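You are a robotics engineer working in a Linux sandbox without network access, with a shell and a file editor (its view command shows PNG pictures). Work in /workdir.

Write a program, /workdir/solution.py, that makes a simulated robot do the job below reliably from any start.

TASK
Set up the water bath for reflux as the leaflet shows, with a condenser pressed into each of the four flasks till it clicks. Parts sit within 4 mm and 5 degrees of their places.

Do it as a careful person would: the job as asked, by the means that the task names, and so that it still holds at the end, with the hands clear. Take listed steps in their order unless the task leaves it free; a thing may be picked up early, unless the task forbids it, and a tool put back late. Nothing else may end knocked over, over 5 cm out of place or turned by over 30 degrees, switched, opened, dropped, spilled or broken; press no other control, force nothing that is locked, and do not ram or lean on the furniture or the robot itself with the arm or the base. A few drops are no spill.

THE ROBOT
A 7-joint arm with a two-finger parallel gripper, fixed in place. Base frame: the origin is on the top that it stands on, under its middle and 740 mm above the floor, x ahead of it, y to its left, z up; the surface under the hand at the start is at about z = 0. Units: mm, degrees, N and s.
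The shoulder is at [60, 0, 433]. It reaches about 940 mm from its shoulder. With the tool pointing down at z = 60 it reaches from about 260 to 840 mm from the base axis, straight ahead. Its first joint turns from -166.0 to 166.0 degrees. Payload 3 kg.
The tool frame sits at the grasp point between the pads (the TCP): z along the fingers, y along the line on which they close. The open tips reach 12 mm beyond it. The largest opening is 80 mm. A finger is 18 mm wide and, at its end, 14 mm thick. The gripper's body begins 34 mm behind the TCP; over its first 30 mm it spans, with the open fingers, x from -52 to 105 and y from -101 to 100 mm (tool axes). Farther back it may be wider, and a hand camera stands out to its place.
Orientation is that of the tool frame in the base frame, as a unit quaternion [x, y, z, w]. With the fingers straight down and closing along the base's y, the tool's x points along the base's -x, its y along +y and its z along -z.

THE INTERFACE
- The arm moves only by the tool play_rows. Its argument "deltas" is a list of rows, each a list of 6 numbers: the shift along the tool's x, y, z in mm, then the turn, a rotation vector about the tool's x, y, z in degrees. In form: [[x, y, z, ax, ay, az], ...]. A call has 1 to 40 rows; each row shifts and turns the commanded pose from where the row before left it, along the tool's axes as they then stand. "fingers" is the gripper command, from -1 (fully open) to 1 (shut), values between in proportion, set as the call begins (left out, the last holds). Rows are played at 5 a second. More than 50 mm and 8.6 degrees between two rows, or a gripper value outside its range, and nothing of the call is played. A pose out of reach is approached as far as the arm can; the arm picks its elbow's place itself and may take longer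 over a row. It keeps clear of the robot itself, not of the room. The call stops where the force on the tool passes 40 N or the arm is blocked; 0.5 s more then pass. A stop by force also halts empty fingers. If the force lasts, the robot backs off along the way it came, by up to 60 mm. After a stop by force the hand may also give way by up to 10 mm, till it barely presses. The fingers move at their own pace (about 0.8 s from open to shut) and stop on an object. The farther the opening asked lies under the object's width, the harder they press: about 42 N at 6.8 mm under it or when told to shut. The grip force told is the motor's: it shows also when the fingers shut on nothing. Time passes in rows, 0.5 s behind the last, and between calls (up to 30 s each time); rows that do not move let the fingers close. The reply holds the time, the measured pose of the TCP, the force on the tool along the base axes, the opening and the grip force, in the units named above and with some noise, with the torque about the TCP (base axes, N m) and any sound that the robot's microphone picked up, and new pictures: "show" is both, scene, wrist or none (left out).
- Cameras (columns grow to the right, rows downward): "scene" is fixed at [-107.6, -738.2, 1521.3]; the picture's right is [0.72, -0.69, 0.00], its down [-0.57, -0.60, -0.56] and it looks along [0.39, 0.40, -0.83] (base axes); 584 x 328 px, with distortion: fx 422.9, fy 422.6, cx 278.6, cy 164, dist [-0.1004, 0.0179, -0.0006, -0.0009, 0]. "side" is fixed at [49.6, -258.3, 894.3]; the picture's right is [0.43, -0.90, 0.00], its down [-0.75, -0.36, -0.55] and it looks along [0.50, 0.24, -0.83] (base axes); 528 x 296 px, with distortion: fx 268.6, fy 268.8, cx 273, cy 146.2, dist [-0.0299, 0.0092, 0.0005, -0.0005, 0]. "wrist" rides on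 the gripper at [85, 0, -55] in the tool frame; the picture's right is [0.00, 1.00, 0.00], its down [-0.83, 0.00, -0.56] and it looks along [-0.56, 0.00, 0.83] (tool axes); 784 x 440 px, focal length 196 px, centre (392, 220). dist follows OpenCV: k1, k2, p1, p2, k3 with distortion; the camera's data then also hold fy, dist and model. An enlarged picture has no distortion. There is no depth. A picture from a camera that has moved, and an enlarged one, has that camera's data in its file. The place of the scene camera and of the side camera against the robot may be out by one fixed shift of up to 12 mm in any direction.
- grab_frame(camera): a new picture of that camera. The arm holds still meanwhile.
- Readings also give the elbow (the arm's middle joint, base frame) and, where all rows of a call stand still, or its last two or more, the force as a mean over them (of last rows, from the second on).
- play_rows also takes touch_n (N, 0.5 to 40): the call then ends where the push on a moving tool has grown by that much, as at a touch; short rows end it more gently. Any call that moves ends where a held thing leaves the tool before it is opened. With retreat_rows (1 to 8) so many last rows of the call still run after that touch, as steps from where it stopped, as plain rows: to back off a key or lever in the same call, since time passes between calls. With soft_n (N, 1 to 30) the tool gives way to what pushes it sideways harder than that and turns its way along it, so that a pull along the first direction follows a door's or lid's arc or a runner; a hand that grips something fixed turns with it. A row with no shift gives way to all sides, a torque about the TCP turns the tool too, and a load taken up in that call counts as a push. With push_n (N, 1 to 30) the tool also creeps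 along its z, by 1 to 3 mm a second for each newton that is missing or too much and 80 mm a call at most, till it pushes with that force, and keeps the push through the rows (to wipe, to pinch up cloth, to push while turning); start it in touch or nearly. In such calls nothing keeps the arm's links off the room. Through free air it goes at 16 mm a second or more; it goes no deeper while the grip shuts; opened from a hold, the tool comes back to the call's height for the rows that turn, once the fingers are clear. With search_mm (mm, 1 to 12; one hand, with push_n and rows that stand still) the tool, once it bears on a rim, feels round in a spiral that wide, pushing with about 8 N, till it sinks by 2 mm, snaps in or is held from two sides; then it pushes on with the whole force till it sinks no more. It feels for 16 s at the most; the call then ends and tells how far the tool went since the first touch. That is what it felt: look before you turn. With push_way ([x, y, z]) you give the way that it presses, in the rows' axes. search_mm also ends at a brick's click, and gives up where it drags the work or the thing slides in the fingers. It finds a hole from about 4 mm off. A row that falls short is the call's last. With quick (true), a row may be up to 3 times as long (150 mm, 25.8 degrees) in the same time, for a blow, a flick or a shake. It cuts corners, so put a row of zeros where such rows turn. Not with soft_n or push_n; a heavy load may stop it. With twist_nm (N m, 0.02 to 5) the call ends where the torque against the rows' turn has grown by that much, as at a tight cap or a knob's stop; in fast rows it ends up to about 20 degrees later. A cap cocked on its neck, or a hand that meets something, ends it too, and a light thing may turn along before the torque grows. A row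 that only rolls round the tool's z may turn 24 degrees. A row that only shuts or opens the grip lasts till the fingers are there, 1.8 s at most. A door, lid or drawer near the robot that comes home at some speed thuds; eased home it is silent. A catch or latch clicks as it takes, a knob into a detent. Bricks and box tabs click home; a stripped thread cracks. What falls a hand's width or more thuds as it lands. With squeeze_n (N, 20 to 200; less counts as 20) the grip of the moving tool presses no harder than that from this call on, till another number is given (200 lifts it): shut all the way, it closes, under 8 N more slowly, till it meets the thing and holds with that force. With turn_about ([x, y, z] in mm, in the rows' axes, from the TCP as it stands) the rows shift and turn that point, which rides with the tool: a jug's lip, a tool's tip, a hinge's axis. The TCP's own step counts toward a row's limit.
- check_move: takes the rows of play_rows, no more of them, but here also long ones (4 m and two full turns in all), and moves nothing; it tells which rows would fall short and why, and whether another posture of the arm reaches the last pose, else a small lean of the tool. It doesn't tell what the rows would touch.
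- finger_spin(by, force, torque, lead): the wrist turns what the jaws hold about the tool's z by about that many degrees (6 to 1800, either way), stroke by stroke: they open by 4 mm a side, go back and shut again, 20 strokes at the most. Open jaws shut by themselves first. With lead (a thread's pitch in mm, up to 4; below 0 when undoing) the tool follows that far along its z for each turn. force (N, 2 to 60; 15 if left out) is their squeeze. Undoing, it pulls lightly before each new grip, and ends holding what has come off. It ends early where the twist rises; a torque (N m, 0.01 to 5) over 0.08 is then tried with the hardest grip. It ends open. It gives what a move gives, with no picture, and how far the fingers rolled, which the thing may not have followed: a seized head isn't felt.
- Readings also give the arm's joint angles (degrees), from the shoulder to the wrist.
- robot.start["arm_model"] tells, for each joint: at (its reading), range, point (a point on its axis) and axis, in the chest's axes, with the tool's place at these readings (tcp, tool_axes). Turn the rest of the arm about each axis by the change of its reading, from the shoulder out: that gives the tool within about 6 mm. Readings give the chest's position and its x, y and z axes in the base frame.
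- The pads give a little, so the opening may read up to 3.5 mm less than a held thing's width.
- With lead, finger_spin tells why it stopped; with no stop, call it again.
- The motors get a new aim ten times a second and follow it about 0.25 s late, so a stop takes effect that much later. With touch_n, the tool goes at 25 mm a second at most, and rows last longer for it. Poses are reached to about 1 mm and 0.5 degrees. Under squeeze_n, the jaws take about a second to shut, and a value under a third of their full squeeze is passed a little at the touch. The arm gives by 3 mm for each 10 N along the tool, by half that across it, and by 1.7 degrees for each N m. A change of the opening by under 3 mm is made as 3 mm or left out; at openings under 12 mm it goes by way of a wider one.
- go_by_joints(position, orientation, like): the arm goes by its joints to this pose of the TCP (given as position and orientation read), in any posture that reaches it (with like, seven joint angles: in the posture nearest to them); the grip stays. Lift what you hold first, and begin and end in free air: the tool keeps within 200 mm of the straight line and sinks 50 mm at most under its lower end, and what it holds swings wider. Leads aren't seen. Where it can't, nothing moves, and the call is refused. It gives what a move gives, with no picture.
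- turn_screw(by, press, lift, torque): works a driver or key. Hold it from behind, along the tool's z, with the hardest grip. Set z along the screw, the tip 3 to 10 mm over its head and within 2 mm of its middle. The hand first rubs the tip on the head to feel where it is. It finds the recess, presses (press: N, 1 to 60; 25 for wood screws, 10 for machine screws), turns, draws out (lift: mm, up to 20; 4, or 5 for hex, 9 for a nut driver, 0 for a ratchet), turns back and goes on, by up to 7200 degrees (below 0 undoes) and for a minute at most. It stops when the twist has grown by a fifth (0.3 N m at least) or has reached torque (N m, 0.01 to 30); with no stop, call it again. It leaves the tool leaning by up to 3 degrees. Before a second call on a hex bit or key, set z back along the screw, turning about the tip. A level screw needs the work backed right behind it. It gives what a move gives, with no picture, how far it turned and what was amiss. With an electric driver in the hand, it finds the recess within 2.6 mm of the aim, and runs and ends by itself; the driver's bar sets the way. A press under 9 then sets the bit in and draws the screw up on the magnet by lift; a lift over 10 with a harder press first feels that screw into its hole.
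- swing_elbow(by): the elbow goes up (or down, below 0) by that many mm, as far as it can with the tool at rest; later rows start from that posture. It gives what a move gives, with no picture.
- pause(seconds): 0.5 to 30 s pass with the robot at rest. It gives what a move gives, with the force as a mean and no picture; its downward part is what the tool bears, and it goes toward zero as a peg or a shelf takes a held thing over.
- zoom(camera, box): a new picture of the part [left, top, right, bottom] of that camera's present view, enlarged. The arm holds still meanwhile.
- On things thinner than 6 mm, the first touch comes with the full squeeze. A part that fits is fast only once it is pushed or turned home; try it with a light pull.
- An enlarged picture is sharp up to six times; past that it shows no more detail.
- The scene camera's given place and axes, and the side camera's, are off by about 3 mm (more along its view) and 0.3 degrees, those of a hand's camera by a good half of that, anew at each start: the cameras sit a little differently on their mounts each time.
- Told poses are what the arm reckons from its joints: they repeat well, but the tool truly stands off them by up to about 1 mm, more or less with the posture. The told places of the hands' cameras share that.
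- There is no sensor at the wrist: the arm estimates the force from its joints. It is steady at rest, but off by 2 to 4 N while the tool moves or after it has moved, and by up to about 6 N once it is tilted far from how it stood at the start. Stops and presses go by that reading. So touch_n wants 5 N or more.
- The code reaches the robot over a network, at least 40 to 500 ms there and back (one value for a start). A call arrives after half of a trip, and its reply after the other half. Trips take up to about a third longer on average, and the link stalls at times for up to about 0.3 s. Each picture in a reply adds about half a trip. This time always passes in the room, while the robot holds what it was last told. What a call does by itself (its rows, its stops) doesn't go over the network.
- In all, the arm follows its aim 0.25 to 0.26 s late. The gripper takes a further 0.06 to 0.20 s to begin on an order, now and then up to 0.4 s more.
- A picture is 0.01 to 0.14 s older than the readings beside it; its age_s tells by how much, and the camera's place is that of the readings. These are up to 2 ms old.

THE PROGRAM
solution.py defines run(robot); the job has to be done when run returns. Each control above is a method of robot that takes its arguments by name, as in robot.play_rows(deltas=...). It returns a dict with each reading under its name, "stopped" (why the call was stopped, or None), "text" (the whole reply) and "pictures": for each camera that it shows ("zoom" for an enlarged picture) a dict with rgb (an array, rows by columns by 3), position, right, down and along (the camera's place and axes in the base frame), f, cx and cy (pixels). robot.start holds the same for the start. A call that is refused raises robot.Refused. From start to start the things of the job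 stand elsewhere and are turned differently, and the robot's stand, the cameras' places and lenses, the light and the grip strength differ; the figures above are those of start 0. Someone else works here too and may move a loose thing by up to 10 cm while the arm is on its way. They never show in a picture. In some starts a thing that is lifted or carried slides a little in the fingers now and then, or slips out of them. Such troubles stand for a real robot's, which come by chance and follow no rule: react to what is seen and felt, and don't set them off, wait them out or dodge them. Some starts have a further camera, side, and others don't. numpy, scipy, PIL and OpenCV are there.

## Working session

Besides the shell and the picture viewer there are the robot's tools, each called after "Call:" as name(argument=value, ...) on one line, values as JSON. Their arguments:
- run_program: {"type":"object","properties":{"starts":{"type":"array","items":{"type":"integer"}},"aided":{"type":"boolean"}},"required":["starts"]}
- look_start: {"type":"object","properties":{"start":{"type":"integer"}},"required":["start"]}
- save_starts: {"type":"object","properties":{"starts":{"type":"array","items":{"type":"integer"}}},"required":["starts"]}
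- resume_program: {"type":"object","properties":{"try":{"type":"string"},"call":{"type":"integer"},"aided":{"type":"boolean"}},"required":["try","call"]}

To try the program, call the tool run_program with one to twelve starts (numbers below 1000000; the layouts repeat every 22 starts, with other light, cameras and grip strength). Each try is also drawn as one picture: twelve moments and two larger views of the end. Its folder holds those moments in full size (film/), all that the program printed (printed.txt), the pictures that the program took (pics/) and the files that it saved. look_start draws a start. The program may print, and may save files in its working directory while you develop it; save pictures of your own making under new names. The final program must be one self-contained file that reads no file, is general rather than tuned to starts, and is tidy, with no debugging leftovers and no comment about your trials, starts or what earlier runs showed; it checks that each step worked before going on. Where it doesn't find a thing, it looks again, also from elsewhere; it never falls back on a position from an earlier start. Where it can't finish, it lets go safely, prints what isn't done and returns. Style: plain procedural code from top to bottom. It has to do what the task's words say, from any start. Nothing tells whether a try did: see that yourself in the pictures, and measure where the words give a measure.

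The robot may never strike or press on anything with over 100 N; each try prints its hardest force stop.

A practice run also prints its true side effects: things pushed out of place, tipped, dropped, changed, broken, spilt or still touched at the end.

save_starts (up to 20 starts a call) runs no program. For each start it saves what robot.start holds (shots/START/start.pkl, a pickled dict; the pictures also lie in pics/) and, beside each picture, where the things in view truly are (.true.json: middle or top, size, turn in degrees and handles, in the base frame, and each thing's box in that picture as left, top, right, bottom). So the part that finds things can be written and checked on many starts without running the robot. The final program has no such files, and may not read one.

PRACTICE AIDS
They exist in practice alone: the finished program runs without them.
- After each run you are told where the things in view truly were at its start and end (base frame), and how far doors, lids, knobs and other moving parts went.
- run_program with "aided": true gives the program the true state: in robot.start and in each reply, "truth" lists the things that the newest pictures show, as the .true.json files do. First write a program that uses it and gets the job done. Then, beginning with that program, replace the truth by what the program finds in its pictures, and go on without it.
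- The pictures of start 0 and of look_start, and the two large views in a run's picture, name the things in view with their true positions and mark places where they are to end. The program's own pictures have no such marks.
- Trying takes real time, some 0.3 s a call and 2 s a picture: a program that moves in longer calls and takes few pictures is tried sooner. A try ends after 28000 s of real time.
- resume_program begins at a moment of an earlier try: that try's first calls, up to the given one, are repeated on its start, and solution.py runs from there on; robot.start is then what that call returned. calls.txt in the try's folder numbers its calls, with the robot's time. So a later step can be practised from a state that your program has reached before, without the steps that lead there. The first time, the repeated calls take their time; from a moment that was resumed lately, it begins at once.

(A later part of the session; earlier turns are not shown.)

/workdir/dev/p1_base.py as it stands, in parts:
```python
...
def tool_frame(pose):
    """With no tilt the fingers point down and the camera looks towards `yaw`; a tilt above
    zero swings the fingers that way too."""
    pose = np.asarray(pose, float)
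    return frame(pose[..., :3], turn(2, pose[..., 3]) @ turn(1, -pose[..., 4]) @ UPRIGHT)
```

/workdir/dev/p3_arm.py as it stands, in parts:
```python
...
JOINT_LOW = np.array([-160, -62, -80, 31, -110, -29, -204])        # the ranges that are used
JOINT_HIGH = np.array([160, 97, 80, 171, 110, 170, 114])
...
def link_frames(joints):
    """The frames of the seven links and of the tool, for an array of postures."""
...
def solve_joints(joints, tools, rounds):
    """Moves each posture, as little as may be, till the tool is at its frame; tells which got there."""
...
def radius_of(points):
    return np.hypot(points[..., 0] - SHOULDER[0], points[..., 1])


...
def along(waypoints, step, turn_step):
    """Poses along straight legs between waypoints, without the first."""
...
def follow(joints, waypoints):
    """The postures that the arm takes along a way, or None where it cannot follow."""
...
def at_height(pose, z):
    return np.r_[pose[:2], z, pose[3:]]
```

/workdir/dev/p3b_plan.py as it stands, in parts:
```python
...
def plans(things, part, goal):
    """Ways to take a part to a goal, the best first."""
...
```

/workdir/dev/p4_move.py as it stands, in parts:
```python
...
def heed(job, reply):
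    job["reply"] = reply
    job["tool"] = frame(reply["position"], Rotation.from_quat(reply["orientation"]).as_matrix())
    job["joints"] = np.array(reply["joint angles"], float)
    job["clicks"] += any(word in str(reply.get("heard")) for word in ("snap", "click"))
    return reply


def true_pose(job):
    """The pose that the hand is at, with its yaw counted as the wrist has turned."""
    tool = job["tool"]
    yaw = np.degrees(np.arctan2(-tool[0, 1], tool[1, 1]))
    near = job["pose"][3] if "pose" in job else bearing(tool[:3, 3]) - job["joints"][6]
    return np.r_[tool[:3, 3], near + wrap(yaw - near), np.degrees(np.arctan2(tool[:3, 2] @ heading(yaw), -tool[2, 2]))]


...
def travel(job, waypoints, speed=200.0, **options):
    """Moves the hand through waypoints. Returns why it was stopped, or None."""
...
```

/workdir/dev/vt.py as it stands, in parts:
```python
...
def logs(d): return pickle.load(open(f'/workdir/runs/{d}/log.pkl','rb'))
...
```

```bash
cd /workdir; cat dev/state.py; cat dev/mont.py; rm -f v/z.png; python3 - <<'E'
import cv2,numpy as np
a=[cv2.imread('runs/016_start48/'+f) for f in ('film/03_54s.png','film/04_76s.png','pics/047_zoom.png','pics/055_wrist.png')]
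a=[cv2.resize(x,(784,int(x.shape[0]*784/x.shape[1]))) for x in a]
h=max(x.shape[0] for x in a)
a=[cv2.copyMakeBorder(x,0,h-x.shape[0],0,0,0) for x in a]
cv2.imwrite('v/z.png',np.vstack([np.hstack(a[:2]),np.hstack(a[2:])]))
E
grep -h "left the tool" runs/01[4-6]*/log.txt | grep -v stop: | cut -c1-150; grep -l "left the tool" runs/*/log.txt
```

```text
exec(open('/workdir/dev/vt.py').read())
# state.py run n : embeds the job's state at log entry n into solution.py
e=[e for e in logs(sys.argv[1]) if e['n']==int(sys.argv[2])][-1]
job={k:e[k] for k in ('tool','aim','pose','mount','bloom','white','things','n')}
job['bath']=job['things'][0]['place']
lens=develop(raw(glob.glob('/workdir/runs/*_start'+sys.argv[1].split('start')[1]+'/pics/000_wrist.png')[0]),job['white']); del lens['layers'],lens['hidden']; job['lens']=lens
if len(sys.argv)>3: exec(sys.argv[3])
s=open('/workdir/solution.py').read().replace('STATE = None','STATE = %r'%pickle.dumps(job).hex()); open('/workdir/solution.py','w').write(s)
import sys,cv2,glob,numpy as np
# usage: mont.py out cols width rot files...
out,cols,w,rot=sys.argv[1],int(sys.argv[2]),int(sys.argv[3]),int(sys.argv[4])
ims=[]
for f in sys.argv[5:]:
    i=cv2.imread(f)
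    if rot: i=cv2.rotate(i,cv2.ROTATE_180)
    i=cv2.resize(i,(w,int(w*440/784)),interpolation=cv2.INTER_AREA if w<i.shape[1] else cv2.INTER_CUBIC)
    cv2.putText(i,f.split('/')[-1][:-4],(3,12),0,0.45,(0,255,255),1)
    ims.append(i)
while len(ims)%cols: ims.append(ims[0]*0)
cv2.imwrite(out,np.vstack([np.hstack(ims[i:i+cols]) for i in range(0,len(ims),cols)]))
 41   78s TROUBLE rack true[51, -820, 36] tilt0 err[-0.4, -2.4, -0.0] yawerr -0.1 gap 0.0 F[-1.0, 0.0, 1.0] lag[0.0, 0.0, 0.0] text=stopped in row 3: 
 43   82s TROUBLE text=stopped in row 3: the held thing left the tool; the commanded pose is now the measured one
 62  112s TROUBLE rack true[301, 249, 40] tilt1 err[8.5, -57.0, -4.0] yawerr 3.9 gap 0.0 F[-0.0, 1.0, 1.0] lag[0.0, 0.0, 0.0] text=stopped in row 11: 
 64  114s TROUBLE text=stopped in row 11: the held thing left the tool; the commanded pose is now the measured one
 44   76s TROUBLE rack true[294, 39, 41] tilt1 err[14.9, -74.6, -5.0] yawerr 22.3 gap 0.0 F[-2.0, 0.0, -0.0] lag[0.0, 0.0, 0.0] text=stopped in row 10
 46   79s TROUBLE text=stopped in row 10: the held thing left the tool; the commanded pose is now the measured one
 60  111s TROUBLE rack true[299, 53, 40] tilt2 err[-6.1, -17.2, -4.0] yawerr -10.9 gap 0.0 F[0.0, 0.0, 2.0] lag[0.0, 0.0, 0.0] text=stopped in row 14:
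 62  114s TROUBLE text=stopped in row 14: the held thing left the tool; the commanded pose is now the measured one
 76  143s TROUBLE rack true[485, -41, 108] tilt112 err[-188.1, 91.0, -72.0] yawerr 18.2 gap 0.0 F[-0.0, 1.0, 0.0] lag[0.0, 0.0, 0.0] text=stopped in r
 78  146s TROUBLE text=stopped in row 14: the held thing left the tool; the commanded pose is now the measured one
runs/015_start35/log.txt
runs/016_start46/log.txt
runs/016_start48/log.txt
```

View /workdir/v/z.png

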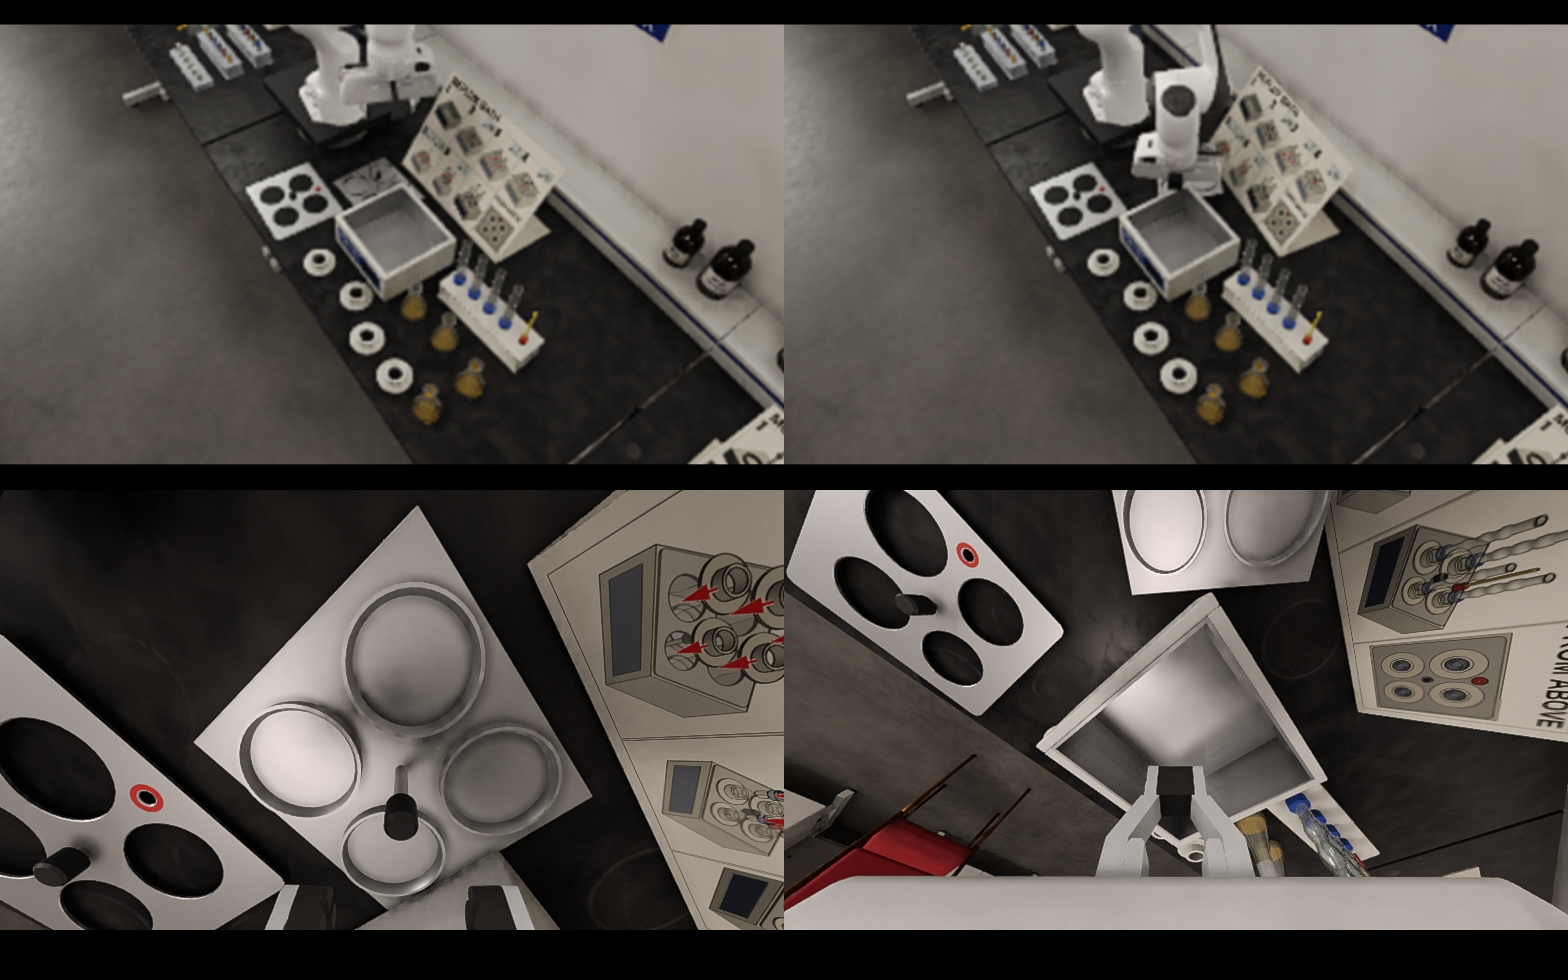

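```bash
cd /workdir; cat > dev/x1.py <<'E'


def run(robot):
    job = {"robot": robot, "things": [], "clicks": 0}
    heed(job, robot.start)
    job["pose"], job["aim"] = true_pose(job), job["tool"]
    def tell(s):
        r = robot.grab_frame(camera="wrist")
        t = r["truth"]; t = t["things"] if isinstance(t, dict) else t
        t = [k for k in t if k["name"] == "flask rack"]
        print(s, job["reply"]["time"], np.round(job["tool"][:3, 3]), job["reply"]["finger_gap"], job["reply"]["gripper_force"], job["reply"]["contact_force"], np.round(job["joints"]), [(k["centre"], k["tilt"], k["yaw"]) for k in t])
    tell("start")
    p = job["pose"].copy()
    for z in (105, 135, 165, 195):
        s = travel(job, [at_height(p, z)] * 2, 50); tell(s)
    a = at_height(p, 195); b = np.array([509, -121, 195, p[3], p[4]])
    for f in (0.2, 0.4, 0.6, 0.8, 1):
        s = travel(job, [a + (b - a) * f] * 2, 50); tell(s)
    for k in range(3):
        s = travel(job, [a, a], 150); tell(s)
        s = travel(job, [b, b], 150); tell(s)
E
cat dev/p1_base.py dev/p2_vision.py dev/p3_arm.py dev/p3b_plan.py dev/p4_move.py dev/x1.py > solution.py
```

```text
(no output)
```

Call:
resume_program(try="016_start48", call=42, aided=true)

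```text
start 48: the program ran to its end; ended at 106 s after 31 calls; force stops 0; side effects: none; picture: runs/017_start48/film.png
truly, at the start (base frame, mm): flask rack middle [308.0, -34.0, 36.0], turned 1.0 degrees; bath cover middle [216.0, -252.0, 18.0], turned -2.0 degrees; reflux flask middle [676.0, -176.0, 55.0], turned 170.0 degrees; cover ring middle [437.0, -296.0, 12.0], turned 155.0 degrees; reflux flask middle [783.0, -164.0, 55.0], turned -169.0 degrees; cover ring middle [571.0, -271.0, 12.0], turned -176.0 degrees; reflux flask middle [900.0, -184.0, 55.0], turned -177.0 degrees; cover ring middle [681.0, -311.0, 12.0], turned -173.0 degrees; reflux flask middle [892.0, -295.0, 55.0], turned -159.0 degrees; cover ring middle [793.0, -309.0, 12.0], turned 176.0 degrees; bath thermometer middle [900.0, -43.0, 101.0], turned -175.0 degrees; air condenser middle [696.0, -61.0, 124.0], turned -175.0 degrees; air condenser middle [746.0, -57.0, 124.0], turned -175.0 degrees; air condenser middle [795.0, -52.0, 124.0], turned -175.0 degrees; air condenser middle [845.0, -48.0, 124.0], turned -175.0 degrees
truly, at the end (base frame, mm): flask rack middle [279.0, 31.0, 36.0], turned -16.0 degrees; bath cover middle [216.0, -252.0, 18.0], turned -2.0 degrees; reflux flask middle [676.0, -176.0, 55.0], turned 170.0 degrees; cover ring middle [437.0, -296.0, 12.0], turned 155.0 degrees; reflux flask middle [783.0, -164.0, 55.0], turned -169.0 degrees; cover ring middle [571.0, -271.0, 12.0], turned -176.0 degrees; reflux flask middle [900.0, -184.0, 55.0], turned -177.0 degrees; cover ring middle [681.0, -311.0, 12.0], turned -173.0 degrees; reflux flask middle [892.0, -295.0, 55.0], turned -159.0 degrees; cover ring middle [793.0, -309.0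, 12.0], turned 176.0 degrees; bath thermometer middle [900.0, -43.0, 101.0], turned -175.0 degrees; air condenser middle [696.0, -61.0, 124.0], turned -175.0 degrees; air condenser middle [746.0, -57.0, 124.0], turned -175.0 degrees; air condenser middle [795.0, -52.0, 124.0], turned -175.0 degrees; air condenser middle [845.0, -48.0, 124.0], turned -175.0 degrees; leaflet middle [471.0, 204.0, 133.0], turned -9.0 degrees
start 73.9 [309. -36.  73.] 15.5 33.8 [-0.6, -0.2, -4.1] [ -9.  29.  15. 157.  92.  -3. -50.] [([306.0, -34.0, 44.0], 4, 3.0)]
None 75.6 [310. -36. 107.] 15.5 34.1 [-1.2, 1.1, -2.1] [ -2.  18.   8. 166.  70.   3. -27.] [([305.0, -32.0, 74.0], 14, 5.0)]
None 77.2 [309. -37. 137.] 15.5 33.8 [-0.8, -0.1, -1.6] [  8.   7.  -6. 173.  47.   8.  -7.] [([305.0, -33.0, 104.0], 14, 5.0)]
None 81.0 [309. -36. 167.] 15.5 33.9 [-0.3, 0.7, -3.2] [100.  40. -85. 170.  80.  46. -24.] [([304.0, -33.0, 134.0], 14, 5.0)]
None 82.6 [308. -37. 196.] 15.2 34.1 [-0.3, 0.5, -3.0] [110.  43. -97. 172.  72.  52. -19.] [([302.0, -32.0, 158.0], 13, 6.0)]
None 84.4 [348. -54. 197.] 15.5 34.4 [-3.1, 0.0, -1.6] [ 97.  41. -92. 165.  68.  50. -20.] [([331.0, -43.0, 164.0], 37, 12.0)]
None 86.3 [388. -71. 196.] 15.5 34.2 [-2.9, -0.4, -3.2] [ 86.  41. -86. 158.  66.  51. -21.] [([364.0, -56.0, 172.0], 63, 29.0)]
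stopped in row 5: the held thing left the tool; the commanded pose is now the measured one 87.8 [427. -86. 196.] 0.0 23.2 [0.0, 0.2, 0.3] [ 76.  41. -80. 151.  64.  52. -21.] [([279.0, 31.0, 38.0], 0, -16.0)]
None 89.6 [ 469. -104.  195.] 0.0 22.8 [-0.7, 0.2, 1.3] [ 66.  43. -75. 143.  62.  53. -20.] [([279.0, 31.0, 36.0], 0, -16.0)]
None 91.5 [ 509. -121.  196.] 0.0 23.2 [-0.1, 0.5, 1.0] [ 59.  46. -72. 135.  61.  56. -19.] [([279.0, 31.0, 36.0], 0, -16.0)]
None 93.9 [308. -36. 195.] 0.0 23.3 [0.4, 0.1, -0.1] [110.  42. -97. 172.  72.  49. -18.] [([279.0, 31.0, 36.0], 0, -16.0)]
None 96.3 [ 509. -121.  195.] 0.0 23.4 [-0.9, 0.0, -0.2] [ 58.  46. -71. 135.  61.  55. -19.] [([279.0, 31.0, 36.0], 0, -16.0)]
None 98.8 [308. -36. 195.] 0.0 23.3 [-0.7, 1.0, 1.1] [111.  40. -98. 173.  71.  48. -18.] [([279.0, 31.0, 36.0], 0, -16.0)]
None 101.2 [ 509. -120.  195.] 0.0 23.7 [0.6, -0.6, 0.1] [ 58.  44. -70. 135.  60.  54. -18.] [([279.0, 31.0, 36.0], 0, -16.0)]
None 103.7 [308. -35. 194.] 0.0 23.7 [0.8, -1.0, 0.2] [111.  40. -98. 172.  71.  48. -18.] [([279.0, 31.0, 36.0], 0, -16.0)]
None 106.2 [ 509. -121.  195.] 0.0 23.1 [0.8, 1.6, 1.2] [ 57.  43. -70. 135.  59.  53. -18.] [([279.0, 31.0, 36.0], 0, -16.0)]
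```

```bash
cd /workdir; cat dev/vt.py; cat dev/q1.py; head -c 1500 summary.txt; ls runs/016_start48/pics/*.png | head -12
```

```text
import json,glob,pickle,sys
exec(open('/workdir/dev/p1_base.py').read()); exec(open('/workdir/dev/p2_vision.py').read()); exec(open('/workdir/dev/p3_arm.py').read()); exec(open('/workdir/dev/p3b_plan.py').read())
np.set_printoptions(precision=2,suppress=True,linewidth=180)
def raw(f):
    c=json.load(open(f[:-4]+'.json')); c['rgb']=cv2.imread(f)[...,::-1].copy(); return c
def pic(f,gap=80,mount=np.eye(4),bloom=0.7):
    d=f.rsplit('/',1)[0]
    p=develop(raw(f),white_of(raw(d+'/000_wrist.png')['rgb']),mount,bloom); hide_hand(p,gap); p['file']=f; return p
def draw(p,kind,place,crop=True,size=360,span=1.2,mask=False):
    im=cv2.imread(p['file']) if 'file' in p else p['bgr'].copy()
    if mask: im[p['hidden']>0]//=2
    e=find_edges(p,kind,place,span)
    if e is None: return np.zeros((size,size,3),np.uint8)
    px=project(p,carry_points(place,e['points']))[0]
    lo,hi=px.min(0),px.max(0); c=(lo+hi)/2; h=(hi-lo).max()*0.6+6; s=size/(2*h)
    M=np.array([[s,0,size/2-s*c[0]],[0,s,size/2-s*c[1]]])
    im=cv2.warpAffine(im,M,(size,size),flags=cv2.INTER_CUBIC)
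    ok=agreement(p,place,e)
    for q,o in zip(px,ok):
        u=(M@[q[0],q[1],1]*16).astype(int); cv2.circle(im,(int(u[0]),int(u[1])),20,(0,255,0) if o>.5 else (0,0,255),-1,cv2.LINE_AA,4)
    return im
def grid(ims,cols):
    ims=list(ims)
    while len(ims)%cols: ims.append(ims[0]*0)
    return np.vstack([np.hstack(ims[i:i+cols]) for i in range(0,len(ims),cols)])
def label(im,t):
    cv2.putText(im,t,(3,13),0,0.45,(0,255,255),1,cv2.LINE_AA); return im
def logs(d): return pickle.load(open(f'/workdir/runs/{d}/log.pkl','rb'))
def lpic(e):
    r=dict(e['raw']); bgr=cv2.imdecode(r['rgb'],1); r['rgb']=bgr[...,::-1]
    p=develop(r,e['white'],e['mount'],e['bloom']); hide_hand(p,e['reply']['finger_gap']); p['bgr']=bgr; return p
NAMES = {'condenser': 'air condenser', 'cover': 'bath cover', 'thermometer': 'bath thermometer', 'ring': 'cover ring', 'rack': 'flask rack', 'flask': 'reflux flask'}
def truths(e): 
    t=e['truth']; return (t['things'] if isinstance(t,dict) else t) or []
def middle(kind,place): return (place@[0,0,SOLIDS[kind][-1][5]/2,1])[:3]
def nearest(e,kind,place):
    c=[t for t in truths(e) if t['name']==NAMES[kind]]
    return min(c,key=lambda t:np.linalg.norm(middle(kind,place)-t['centre'])) if c else None
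def others(e): return solids_of([t for t in e['things'] if t['kind']!='leaflet' and not (t['kind']==e['part']['kind'] and np.allclose(t['place'],e['part']['place']))])
__name__='x'
exec(open('/workdir/dev/c1.py').read())
exec(open('/workdir/dev/p3_arm.py').read()); exec(open('/workdir/dev/p3b_plan.py').read())
BATH={1:(304,417,45),18:(304,417,45),4:(510,-119,0),20:(510,-119,0),14:(510,-19,0),15:(510,131,0),11:(170,-540,90),13:(170,-540,90),17:(290,-474,135)}
def world(n):
    T=truth(n); b=BATH.get(n,(510,81,0)); bath=level_frame(b[0],b[1],0,b[2])
    th=[{'kind':'bath','place':bath},{'kind':'leaflet','place':bath}]
    for k,q,yw in T:
        if k=='holder': continue
        th.append({'kind':k,'place':level_frame(q[0],q[1],{'condenser':36,'thermometer':10}.get(k,0),yw),'set':False})
        if k=='thermometer': th.append({'kind':'holder','place':level_frame(q[0],q[1],0,yw+180)@level_frame(-100,0,0)})
    return bath,th
for n in map(int,sys.argv[1:]) if 'q1' in sys.argv[0] else ():
    bath,th=world(n); out=f'{n}:'
    seats=sorted(SEATS,key=lambda s:-radius_of((bath@level_frame(*s,0))[:3,3]))
    for kind,goals in (('rack',[(0,0,26)]),('flask',[(*s,30) for s in seats]),('cover',[(0,0,99)]),('ring',[(*s,103.5) for s in seats]),('thermometer',[(*PORT,57)]),('condenser',[(*s,114) for s in seats])):
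        for g in goals:
            c=[t for t in th if t['kind']==kind and not t['set']]
            if not c: continue
            part=min(c,key=lambda t:abs(radius_of(t['place'][:3,3])-520)); goal=bath@level_frame(*g)
            t=time.time(); p=next(plans(th,part,goal),None); t=time.time()-t
            if p is None: out+=f' {kind[:2]}:NONE({t:.0f}s)'
            elif abs(p['grip'][1])>0 or t>4 or len(p['across'])>4: out+=f" {kind[:2]}:c{p['cost']:.0f} y{p['grip'][0]-bearing(p['start']):.0f} t{p['grip'][1]:.0f} h{p['grip'][2]:.0f}/{p['grip'][3]:.0f} z{p['across'][-2][2]:.0f}{'A' if len(p['across'])>4 else ''}{'D' if len(p['down'])>2 else ''}q{p['joints'][[1,2,4]].round().astype(int).tolist()}({t:.0f}s)"
            else: out+=' '+kind[:2]
            part['place']=goal; part['set']=True
    print(out,flush=True)
===== 0 [438.2, 208.2, 343.7] [0.0, 1.0, 0.0, 0.0] [7.0, -13.7, 22.0, 146.9, 7.1, 46.1, 23.5] [-0.2, -0.1, 433.0]
   scene [-107.6 -738.2 1521.3] [ 0.3896  0.4042 -0.8275] 422.9 (328, 584, 3) [-0.1004  0.0179 -0.0006 -0.0009  0.    ]
   wrist [353.6 209.  398.2] [ 5.629e-01 -3.000e-04 -8.265e-01] 195.8 (440, 784, 3) None
   side [  49.6 -258.3  894.3] [ 0.498   0.236  -0.8344] 268.6 (296, 528, 3) [-0.0299  0.0092  0.0005 -0.0005  0.    ]
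      air condenser [((698, 191, 124), 157), ((744, 171, 124), 157), ((790, 151, 124), 157), ((836, 132, 124), 157)] [30.0, 30.0, 176.0]
      bath cover [((273, -43, 18), -2)] [214.0, 198.0, 36.0]
      bath thermometer [((886, 110, 101), 157)] [18.0, 18.0, 181.0]
      cover ring [((451, -82, 12), 177), ((552, -105, 12), 172), ((671, -117, 12), -178), ((798, -98, 12), 171)] [78.0, 78.0, 23.0]
      flask rack [((269, 175, 36), -2)] [192.0, 176.0, 72.0]
      leaflet [((496, 390, 133), 0)] [420.0, 193.0, 265.0]
      reflux flask [((705, 6, 55), -179), ((794, 8, 55), 169), ((904, -85, 55), -173), ((920, 4, 55), 175)] [64.0, 64.0, 110.0]
===== 1 [78.5, 411.9, 342.1] [0.0, 1.0, 0.0, 0.0] [66.4, -17.0, 21.5, 150.3, 8.6, 45.9, 81.0] [0.0, 0.1, 433.1]
   scene [1361.4  468.6  981.5] [-0.7417 -0.0745 -0.6666] 422.9 (328, 584, 3) [-0.1004  0.0179 -0.0006 -0.0009  0.    ]
   wrist [ -6.  411.3 396.8] [ 5.616e-01  2.000e-04 -8.274e-01] 195.8 (440, 784, 3) None
   side [ 215.9 -242.7  806.5] [ 0.1853  0.6195 -0.7628] 277.8 (296, 528, 3) [-0.0299  0.00runs/016_start48/pics/000_scene.png
runs/016_start48/pics/000_side.png
runs/016_start48/pics/000_wrist.png
runs/016_start48/pics/004_wrist.png
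runs/016_start48/pics/008_wrist.png
runs/016_start48/pics/011_zoom.png
runs/016_start48/pics/014_zoom.png
runs/016_start48/pics/019_zoom.png
runs/016_start48/pics/022_zoom.png
runs/016_start48/pics/025_zoom.png
runs/016_start48/pics/030_zoom.png
runs/016_start48/pics/034_zoom.png
```

```bash
cd /workdir; rm -f v/z.png; python3 dev/mont.py v/z.png 2 784 0 runs/016_start48/pics/{011,014,019,022,034,038}_zoom.png
```

```text
(no output)
```

View /workdir/v/z.png

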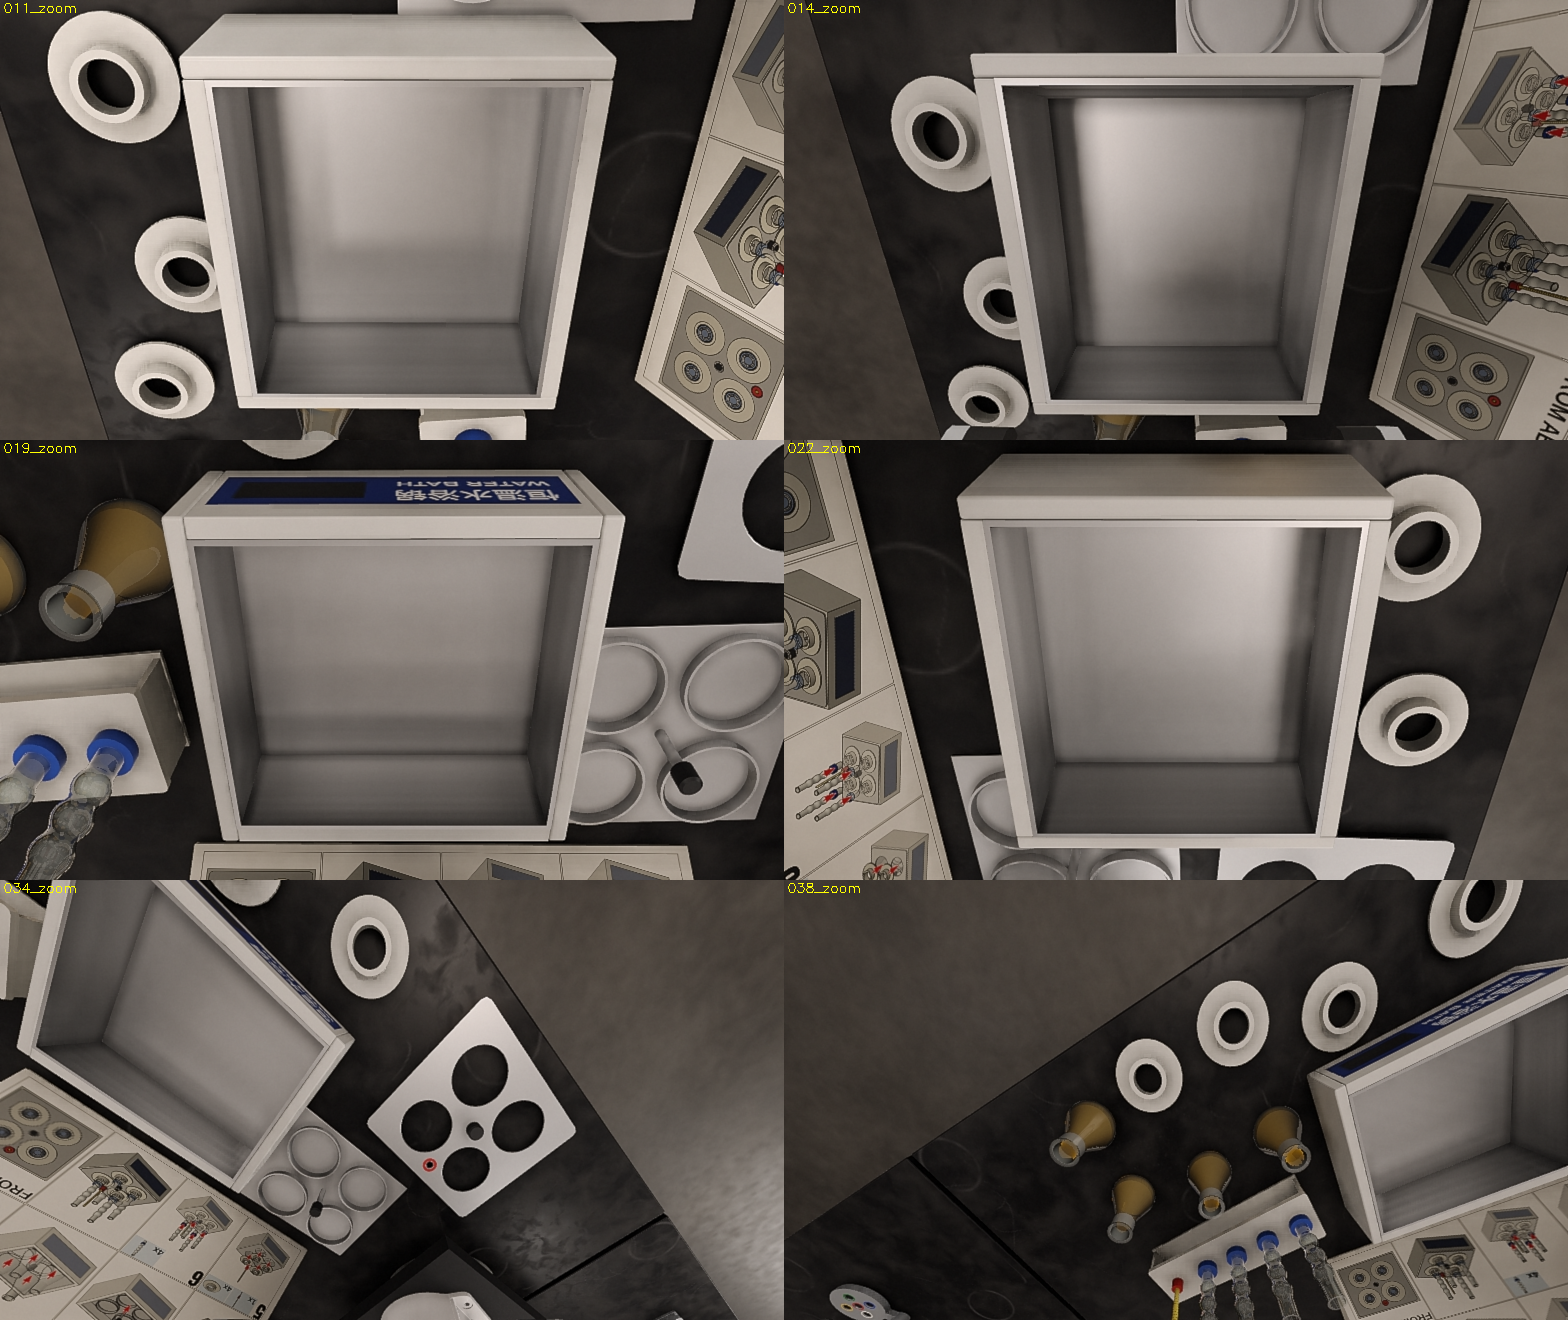

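```bash
cd /workdir; export OMP_NUM_THREADS=1 OPENBLAS_NUM_THREADS=1; cat > dev/r2.py <<'E'
exec(open('/workdir/dev/vt.py').read())
JOINT_LOW[:] = [-166,-100,-166,4,-166,-35,-211]; JOINT_HIGH[:]=[166,100,166,176,166,181,121]
rows=[]
for d in sorted(glob.glob('/workdir/runs/01[456]*')):
    try: L=logs(d.split('/')[-1])
    except Exception: continue
    plan=None
    for e in L:
        if e['label']=='plan': plan=e
        if e['label']=='grip' and plan is not None:
            top=link_frames(np.array(plan['want'])[None])[0,7]
            pose=e['pose']; start=np.r_[top[:3,3],pose[3:]]
            if np.linalg.norm(start[:2]-pose[:2])>8: continue
            j=np.array(plan['want'],float); J=[j]
            for p in along([start,pose],10,5):
                j=solve_joints(j[None],tool_frame(p[None]),8)[0][0]; J.append(j)
            J=np.array(J)
            rows.append((np.abs(j-e['joints']).max(),d.split('/')[-1],e['part']['kind'],int(radius_of(pose)),int(pose[4]),np.round(plan['want']).astype(int),np.round(j).astype(int),np.round(e['joints']).astype(int),int(J[:,3].max()),int(J[:,5].min())))
rows.sort(key=lambda r:-r[0])
for r in rows[:32]: print('%3d'%r[0],*r[1:])
print(len(rows),np.percentile([r[0] for r in rows],[50,75,90]))
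E
python3 dev/r2.py
```

```text
 12 015_start35 condenser 280 0 [-145  -74   49  162   46   86  -27] [-153  -57   91  170   84   57  -37] [-153  -44   88  170   78   46  -35] 170 57
 11 015_start35 condenser 235 -14 [-138  -69   46  160   34   95  -39] [-147  -49   86  171   65   60  -43] [-145  -37   80  172   56   50  -38] 171 59
  8 016_start33 thermometer 197 30 [-134  -52   36  160   21   98 -195] [-148  -14   60  171   26   49 -189] [-140  -12   52  171   22   48 -186] 171 49
  7 016_start52 ring 505 14 [ -26   -3   14  126   16   63 -117] [ -23   46   12  124   15   16 -126] [ -19   46    9  123   23   17 -131] 132 16
  5 016_start33 condenser 249 19 [ -91  -41    0  159    1   82 -178] [ -90   -9    0  170    1   38 -179] [ -85   -9   -6  170    0   38 -177] 170 37
  5 014_start23 flask 866 -30 [  41   50   -2   58   -1   42 -176] [  41   86   -2   38   -1   26 -175] [  39   86    2   37   -7   27 -174] 62 24
  5 015_start35 flask 304 -7 [-59 -38   0 158   0  67   0] [-59  20   0 164   0   3   0] [-58  20   0 164   5   3  -4] 168 3
  5 015_start33 flask 404 0 [-75 -22   0 147   0  55 -15] [-75  26   0 151   0   3 -15] [-74  26   0 151   5   3 -19] 155 3
  4 016_start33 condenser 296 -7 [-90 -40   0 159   0  68   0] [-90  -7   0 170   0  24   0] [-86  -7  -5 170  -1  24   1] 170 23
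  4 015_start35 ring 372 0 [ -41  -29    0  152    0   57 -180] [ -41   40    0  150    0  -10 -180] [ -41   40    1  149    5   -9 -184] 161 -9
  4 016_start33 condenser 346 0 [-90 -34   0 157   0  57 -15] [-90  -1   0 166   0  16 -15] [-86  -1  -5 166  -1  16 -14] 165 15
  4 014_start23 rack 319 0 [  91  -40    0  162    0   57 -150] [  91   30    0  162    0  -12 -150] [  92   30   -2  162   -4  -12 -147] 170 -12
  4 015_start22 thermometer 477 0 [  19   -9    0  135    0   54 -165] [  19    9    0  142    0   29 -165] [  15    9    4  142   -1   29 -164] 141 29
  4 016_start54 flask 862 33 [-16  51  28  63 -28  38   9] [ -9  84  21  45 -32  21   9] [ -8  84  18  45 -28  21   8] 65 20
  4 016_start45 ring 423 0 [ 36 -20   0 144   0  56 -90] [ 36  41   0 142   0  -2 -90] [ 36  41   0 141  -4  -2 -87] 152 -2
  3 015_start40 ring 429 0 [  36  -19    0  143    0   55 -120] [  36   41    0  140    0   -2 -120] [  35   42    0  140   -4   -2 -117] 151 -1
  3 016_start33 flask 405 0 [-75 -22   0 147   0  55 -15] [-75  26   0 151   0   3 -15] [-74  26  -1 151   4   3 -17] 155 3
  3 016_start58 ring 765 0 [ -16   46    0   54    0   80 -150] [ -16   80    0   48    0   51 -150] [ -17   80    3   48   -4   52 -149] 66 51
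  3 015_start40 ring 643 0 [  41   18    0   99    0   63 -180] [  41   57    0   97    0   27 -180] [  39   57    2   96   -4   26 -178] 106 26
  3 016_start45 rack 318 0 [  91  -40    0  162    0   57 -150] [  91   30    0  162    0  -12 -150] [  92   30   -2  162   -4  -12 -147] 170 -12
  3 016_start53 ring 383 14 [ -71  -37   49  145   40   75 -140] [ -42   43   18  145  -20    1 -102] [ -41   43   18  145  -16    1 -105] 156 1
  3 015_start22 thermometer 484 0 [  19   -9    0  136    0   53 -180] [  19   10    0  141    0   29 -180] [  23   10   -3  140    1   29 -181] 140 29
  3 016_start33 ring 394 0 [-43 -25   0 149   0  56 -30] [-43  40   0 146   0  -6 -30] [-43  40   0 146   3  -7 -33] 157 -6
  3 016_start33 flask 356 0 [-70 -32   0 155   0  57  75] [-70  23   0 159   0  -2  75] [-70  24   1 159   3  -2  72] 164 -2
  3 016_start33 condenser 398 0 [ -90  -24    0  149    0   55 -180] [ -90    5    0  156    0   19 -180] [ -86    5   -3  156    1   19 -180] 156 18
  3 016_start54 ring 410 7 [ -24  -21   10  144   12   59 -115] [ -23   41   10  142   12   -1 -121] [ -22   41   10  142   16    0 -124] 152 0
  3 016_start45 flask 741 0 [ 52  39   0  67   0  74 -30] [ 52  62   0  71   0  46 -30] [ 50  62   2  71  -3  46 -28] 76 46
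  3 016_start45 ring 648 0 [  38   19    0   98    0   64 -180] [  38   57    0   95    0   27 -180] [  36   58    2   95   -3   27 -178] 104 27
  3 015_start22 thermometer 475 0 [  19   -9    0  136    0   53 -165] [  19    9    0  142    0   28 -165] [  16    9    3  142   -1   28 -165] 142 28
  3 015_start35 flask 418 0 [ -65  -20    0  146    0   55 -150] [ -65   26    0  149    0    5 -150] [ -66   26    1  148   -3    5 -148] 153 4
  3 016_start50 rack 294 -7 [ 34 -42   3 159   4  70  11] [ 34  28   5 163   7  -4   8] [ 34  28   4 163   4  -4  10] 170 -3
  2 016_start49 ring 712 0 [  -8   31    0   78    0   71 -150] [  -8   67    0   75    0   38 -150] [  -9   67    2   75   -3   38 -148] 86 38
196 [1.44 2.51 3.57]
```

```bash
cd /workdir; export OMP_NUM_THREADS=1 OPENBLAS_NUM_THREADS=1; cat > dev/r3.py <<'E'
exec(open('/workdir/dev/vt.py').read())
for run in ('016_start47','016_start48'):
    L=logs(run); e=[e for e in L if e['label']=='plan'][0]
    th=e['things']; part=[t for t in th if t['kind']=='rack'][0]
    lo,hi=JOINT_LOW.copy(),JOINT_HIGH.copy()
    p=next(plans(th,part,part['home']))
    print(p['grip'],np.round(p['down']),np.round(p['across']),sep='\n')
    way=p['down']+[p['start']]+p['across']
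    print(np.round(follow(p['joints'],way)).astype(int)[::2])
    JOINT_LOW[:] = [-166,-100,-166,4,-166,-35,-211]; JOINT_HIGH[:]=[166,100,166,176,166,181,121]
    j=p['joints']
    for i,q in enumerate(along(way,8,3)):
        j,ok=solve_joints(j[None],tool_frame(q[None]),8); j=j[0]
        if i%4==0: print(np.round(q).astype(int),np.round(j).astype(int),ok)
    JOINT_LOW[:]=lo; JOINT_HIGH[:]=hi
    for e in L:
        if e['label'] in('hover','grip'): print(e['label'],np.round(e['joints']).astype(int))
E
python3 dev/r3.py
```

```text
[-2.34 -7.   62.    0.  ]
[[286. 207. 405.  -2.  -7.]
 [286. 207. 165.  -2.  -7.]
 [256. 180. 125.  -2.  -7.]]
[[256. 180.  75.  -2.  -7.]
 [256. 180.  95.  -2.  -7.]
 [271. 194. 115.  -2.  -7.]
 [271. 194. 155.  -2.  -7.]
 [286. 207. 175.  -2.  -7.]
 [286. 207. 195.  -2.  -7.]
 [509.  79. 195.   6.  -7.]
 [509.  79. 195.   6.  -7.]]
[[ 51 -41 -10 158  -2  67  46]
 [ 51 -34 -12 165  -2  54  45]
 [ 52 -23 -13 169  -1  39  43]
 [ 58  -7 -17 169   8  22  36]
 [ 61   7 -11 169  38  11  14]
 [ 47  21   8 162  76   3 -18]
 [ 39  28  16 157  87  -2 -32]
 [ 52  16   1 165  55   7   0]
 [ 62   4 -15 170  31  12  20]
 [ 63  -6 -22 169   7  21  37]
 [ 59  -1 -29 164   7  24  24]
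 [ 54   5 -32 156  11  27  10]
 [ 49  12 -33 146  15  32  -3]
 [ 45  16 -33 140  17  34  -9]]
[286 207 397  -2  -7] [ 51 -40 -10 159  -2  65  46] [ True]
[286 207 366  -2  -7] [ 51 -37 -11 162  -2  60  46] [ True]
[286 207 335  -2  -7] [ 51 -34 -12 165  -2  54  45] [ True]
[286 207 304  -2  -7] [ 51 -29 -12 167  -2  47  44] [ True]
[286 207 273  -2  -7] [ 52 -24 -13 169  -1  40  43] [ True]
[286 207 242  -2  -7] [ 54 -17 -14 170   1  32  42] [ True]
[286 207 211  -2  -7] [ 56 -10 -16 170   5  25  39] [ True]
[286 207 180  -2  -7] [ 60  -2 -17 169  14  18  32] [ True]
[278 201 155  -2  -7] [ 61   5 -14 169  29  13  21] [ True]
[263 187 135  -2  -7] [ 57   9  -6 169  47   9   8] [ True]
[256 180 110  -2  -7] [ 49  17   6 165  66   5  -9] [ True]
[256 180  80  -2  -7] [ 40  26  15 159  83  -1 -27] [ True]
[256 180  75  -2  -7] [ 36  28  19 157  88  -3 -33] [ True]
[260 184 100  -2  -7] [ 45  20   9 163  68   3 -11] [ True]
[271 194 122  -2  -7] [ 54  14  -2 166  52   8   3] [ True]
[271 194 148  -2  -7] [ 61   6 -12 169  36  11  16] [ True]
[282 204 170  -2  -7] [ 62   1 -18 169  20  16  28] [ True]
[286 207 195  -2  -7] [ 60  -6 -19 169   8  21  36] [ True]
[313 192 195  -1  -7] [ 58  -4 -22 167   7  22  31] [ True]
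[340 176 195   0  -7] [ 56  -2 -24 165   7  24  25] [ True]
[367 161 195   1  -7] [ 54   0 -26 162   8  25  20] [ True]
[394 145 195   2  -7] [ 52   3 -28 158   9  26  14] [ True]
[421 130 195   3  -7] [ 50   5 -29 155  10  28   9] [ True]
[448 114 195   4  -7] [ 47   8 -30 151  12  29   3] [ True]
[475  99 195   5  -7] [ 45  12 -30 146  14  31  -2] [ True]
[503  83 195   6  -7] [ 42  15 -30 142  15  33  -6] [ True]
hover [ 51  12   3 169  55   6   1]
grip [ 31  33  22 152 100  -6 -46]
[-38.02  -7.    62.     0.  ]
[[359. -42. 405. -38.  -7.]
 [359. -42. 165. -38.  -7.]
 [319. -37. 125. -38.  -7.]
 [309. -35. 125. -38.  -7.]]
[[ 309.  -35.   75.  -38.   -7.]
 [ 309.  -35.  115.  -38.   -7.]
 [ 349.  -41.  155.  -38.   -7.]
 [ 349.  -41.  175.  -38.   -7.]
 [ 369.  -44.  195.  -38.   -7.]
 [ 511. -121.  195.  -39.   -7.]
 [ 511. -121.  195.  -39.   -7.]]
[[  8 -42 -17 158  -8  69  37]
 [  8 -35 -19 165  -9  56  36]
 [  9 -24 -22 169  -9  40  34]
 [ 16  -8 -26 170   0  23  28]
 [ 20   7 -20 170  34  12   3]
 [ 12  11  -7 170  58   7 -14]
 [ -4  30  10 155  98   0 -55]
 [ -5  21  11 164  75   1 -31]
 [ 12   9 -11 170  41   9  -2]
 [ 21  -2 -29 171   8  17  22]
 [ 21  -1 -31 162   7  24  21]
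 [ 20   8 -31 151  16  29  13]
 [ 16  17 -30 139  20  35   9]]
[359 -42 397 -38  -7] [  8 -41 -17 159  -8  67  37] [ True]
[359 -42 366 -38  -7] [  8 -39 -18 162  -9  62  37] [ True]
[359 -42 335 -38  -7] [  8 -35 -19 165  -9  55  36] [ True]
[359 -42 304 -38  -7] [  8 -31 -20 167  -9  49  36] [ True]
[359 -42 273 -38  -7] [  9 -25 -22 169  -9  42  35] [ True]
[359 -42 242 -38  -7] [ 11 -19 -23 170  -7  34  33] [ True]
[359 -42 211 -38  -7] [ 13 -11 -25 170  -3  26  30] [ True]
[359 -42 180 -38  -7] [ 18  -2 -27 169   7  19  22] [ True]
[349 -41 155 -38  -7] [ 20   4 -24 169  24  14  11] [ True]
[329 -38 135 -38  -7] [ 16   9 -14 170  43  10  -3] [ True]
[309 -35 125 -38  -7] [ 10  11  -5 170  57   7 -14] [ True]
[309 -35  95 -38  -7] [  1  21   6 163  77   3 -33] [ True]
[309 -35  65 -38  -7] [ -4  30  10 155  98   0 -55] [ True]
[309 -35  88 -38  -7] [ -4  23  10 162  81   1 -37] [ True]
[309 -35 115 -38  -7] [  5  15   1 168  63   5 -19] [ True]
[329 -38 135 -38  -7] [ 14   9 -12 170  43   9  -3] [ True]
[349 -41 155 -38  -7] [ 19   4 -23 169  24  14  10] [ True]
[354 -42 180 -38  -7] [ 18  -3 -27 170   6  19  23] [ True]
[376 -47 195 -38  -7] [ 18  -4 -27 167   4  23  25] [ True]
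[403 -62 195 -38  -7] [ 18   0 -28 161   8  25  20] [ True]
[430 -77 195 -39  -7] [ 17   4 -28 156  12  27  17] [ True]
[457 -92 195 -39  -7] [ 16   9 -28 150  15  29  14] [ True]
[ 484 -106  195  -39   -7] [ 14  12 -27 145  17  32  12] [ True]
[ 511 -121  195  -39   -7] [ 13  16 -27 139  19  34  10] [ True]
hover [  7  11  -3 170  55   6 -12]
grip [ -6  30  12 155  98  -1 -56]
hover [ 18  11   6 171  71   5 -12]
grip [ 20  30   3 156 112   5 -53]
hover [-21  14  12 174 -48  -2 -93]
grip [ 13  33 -17 167 -46 -20 -89]
```

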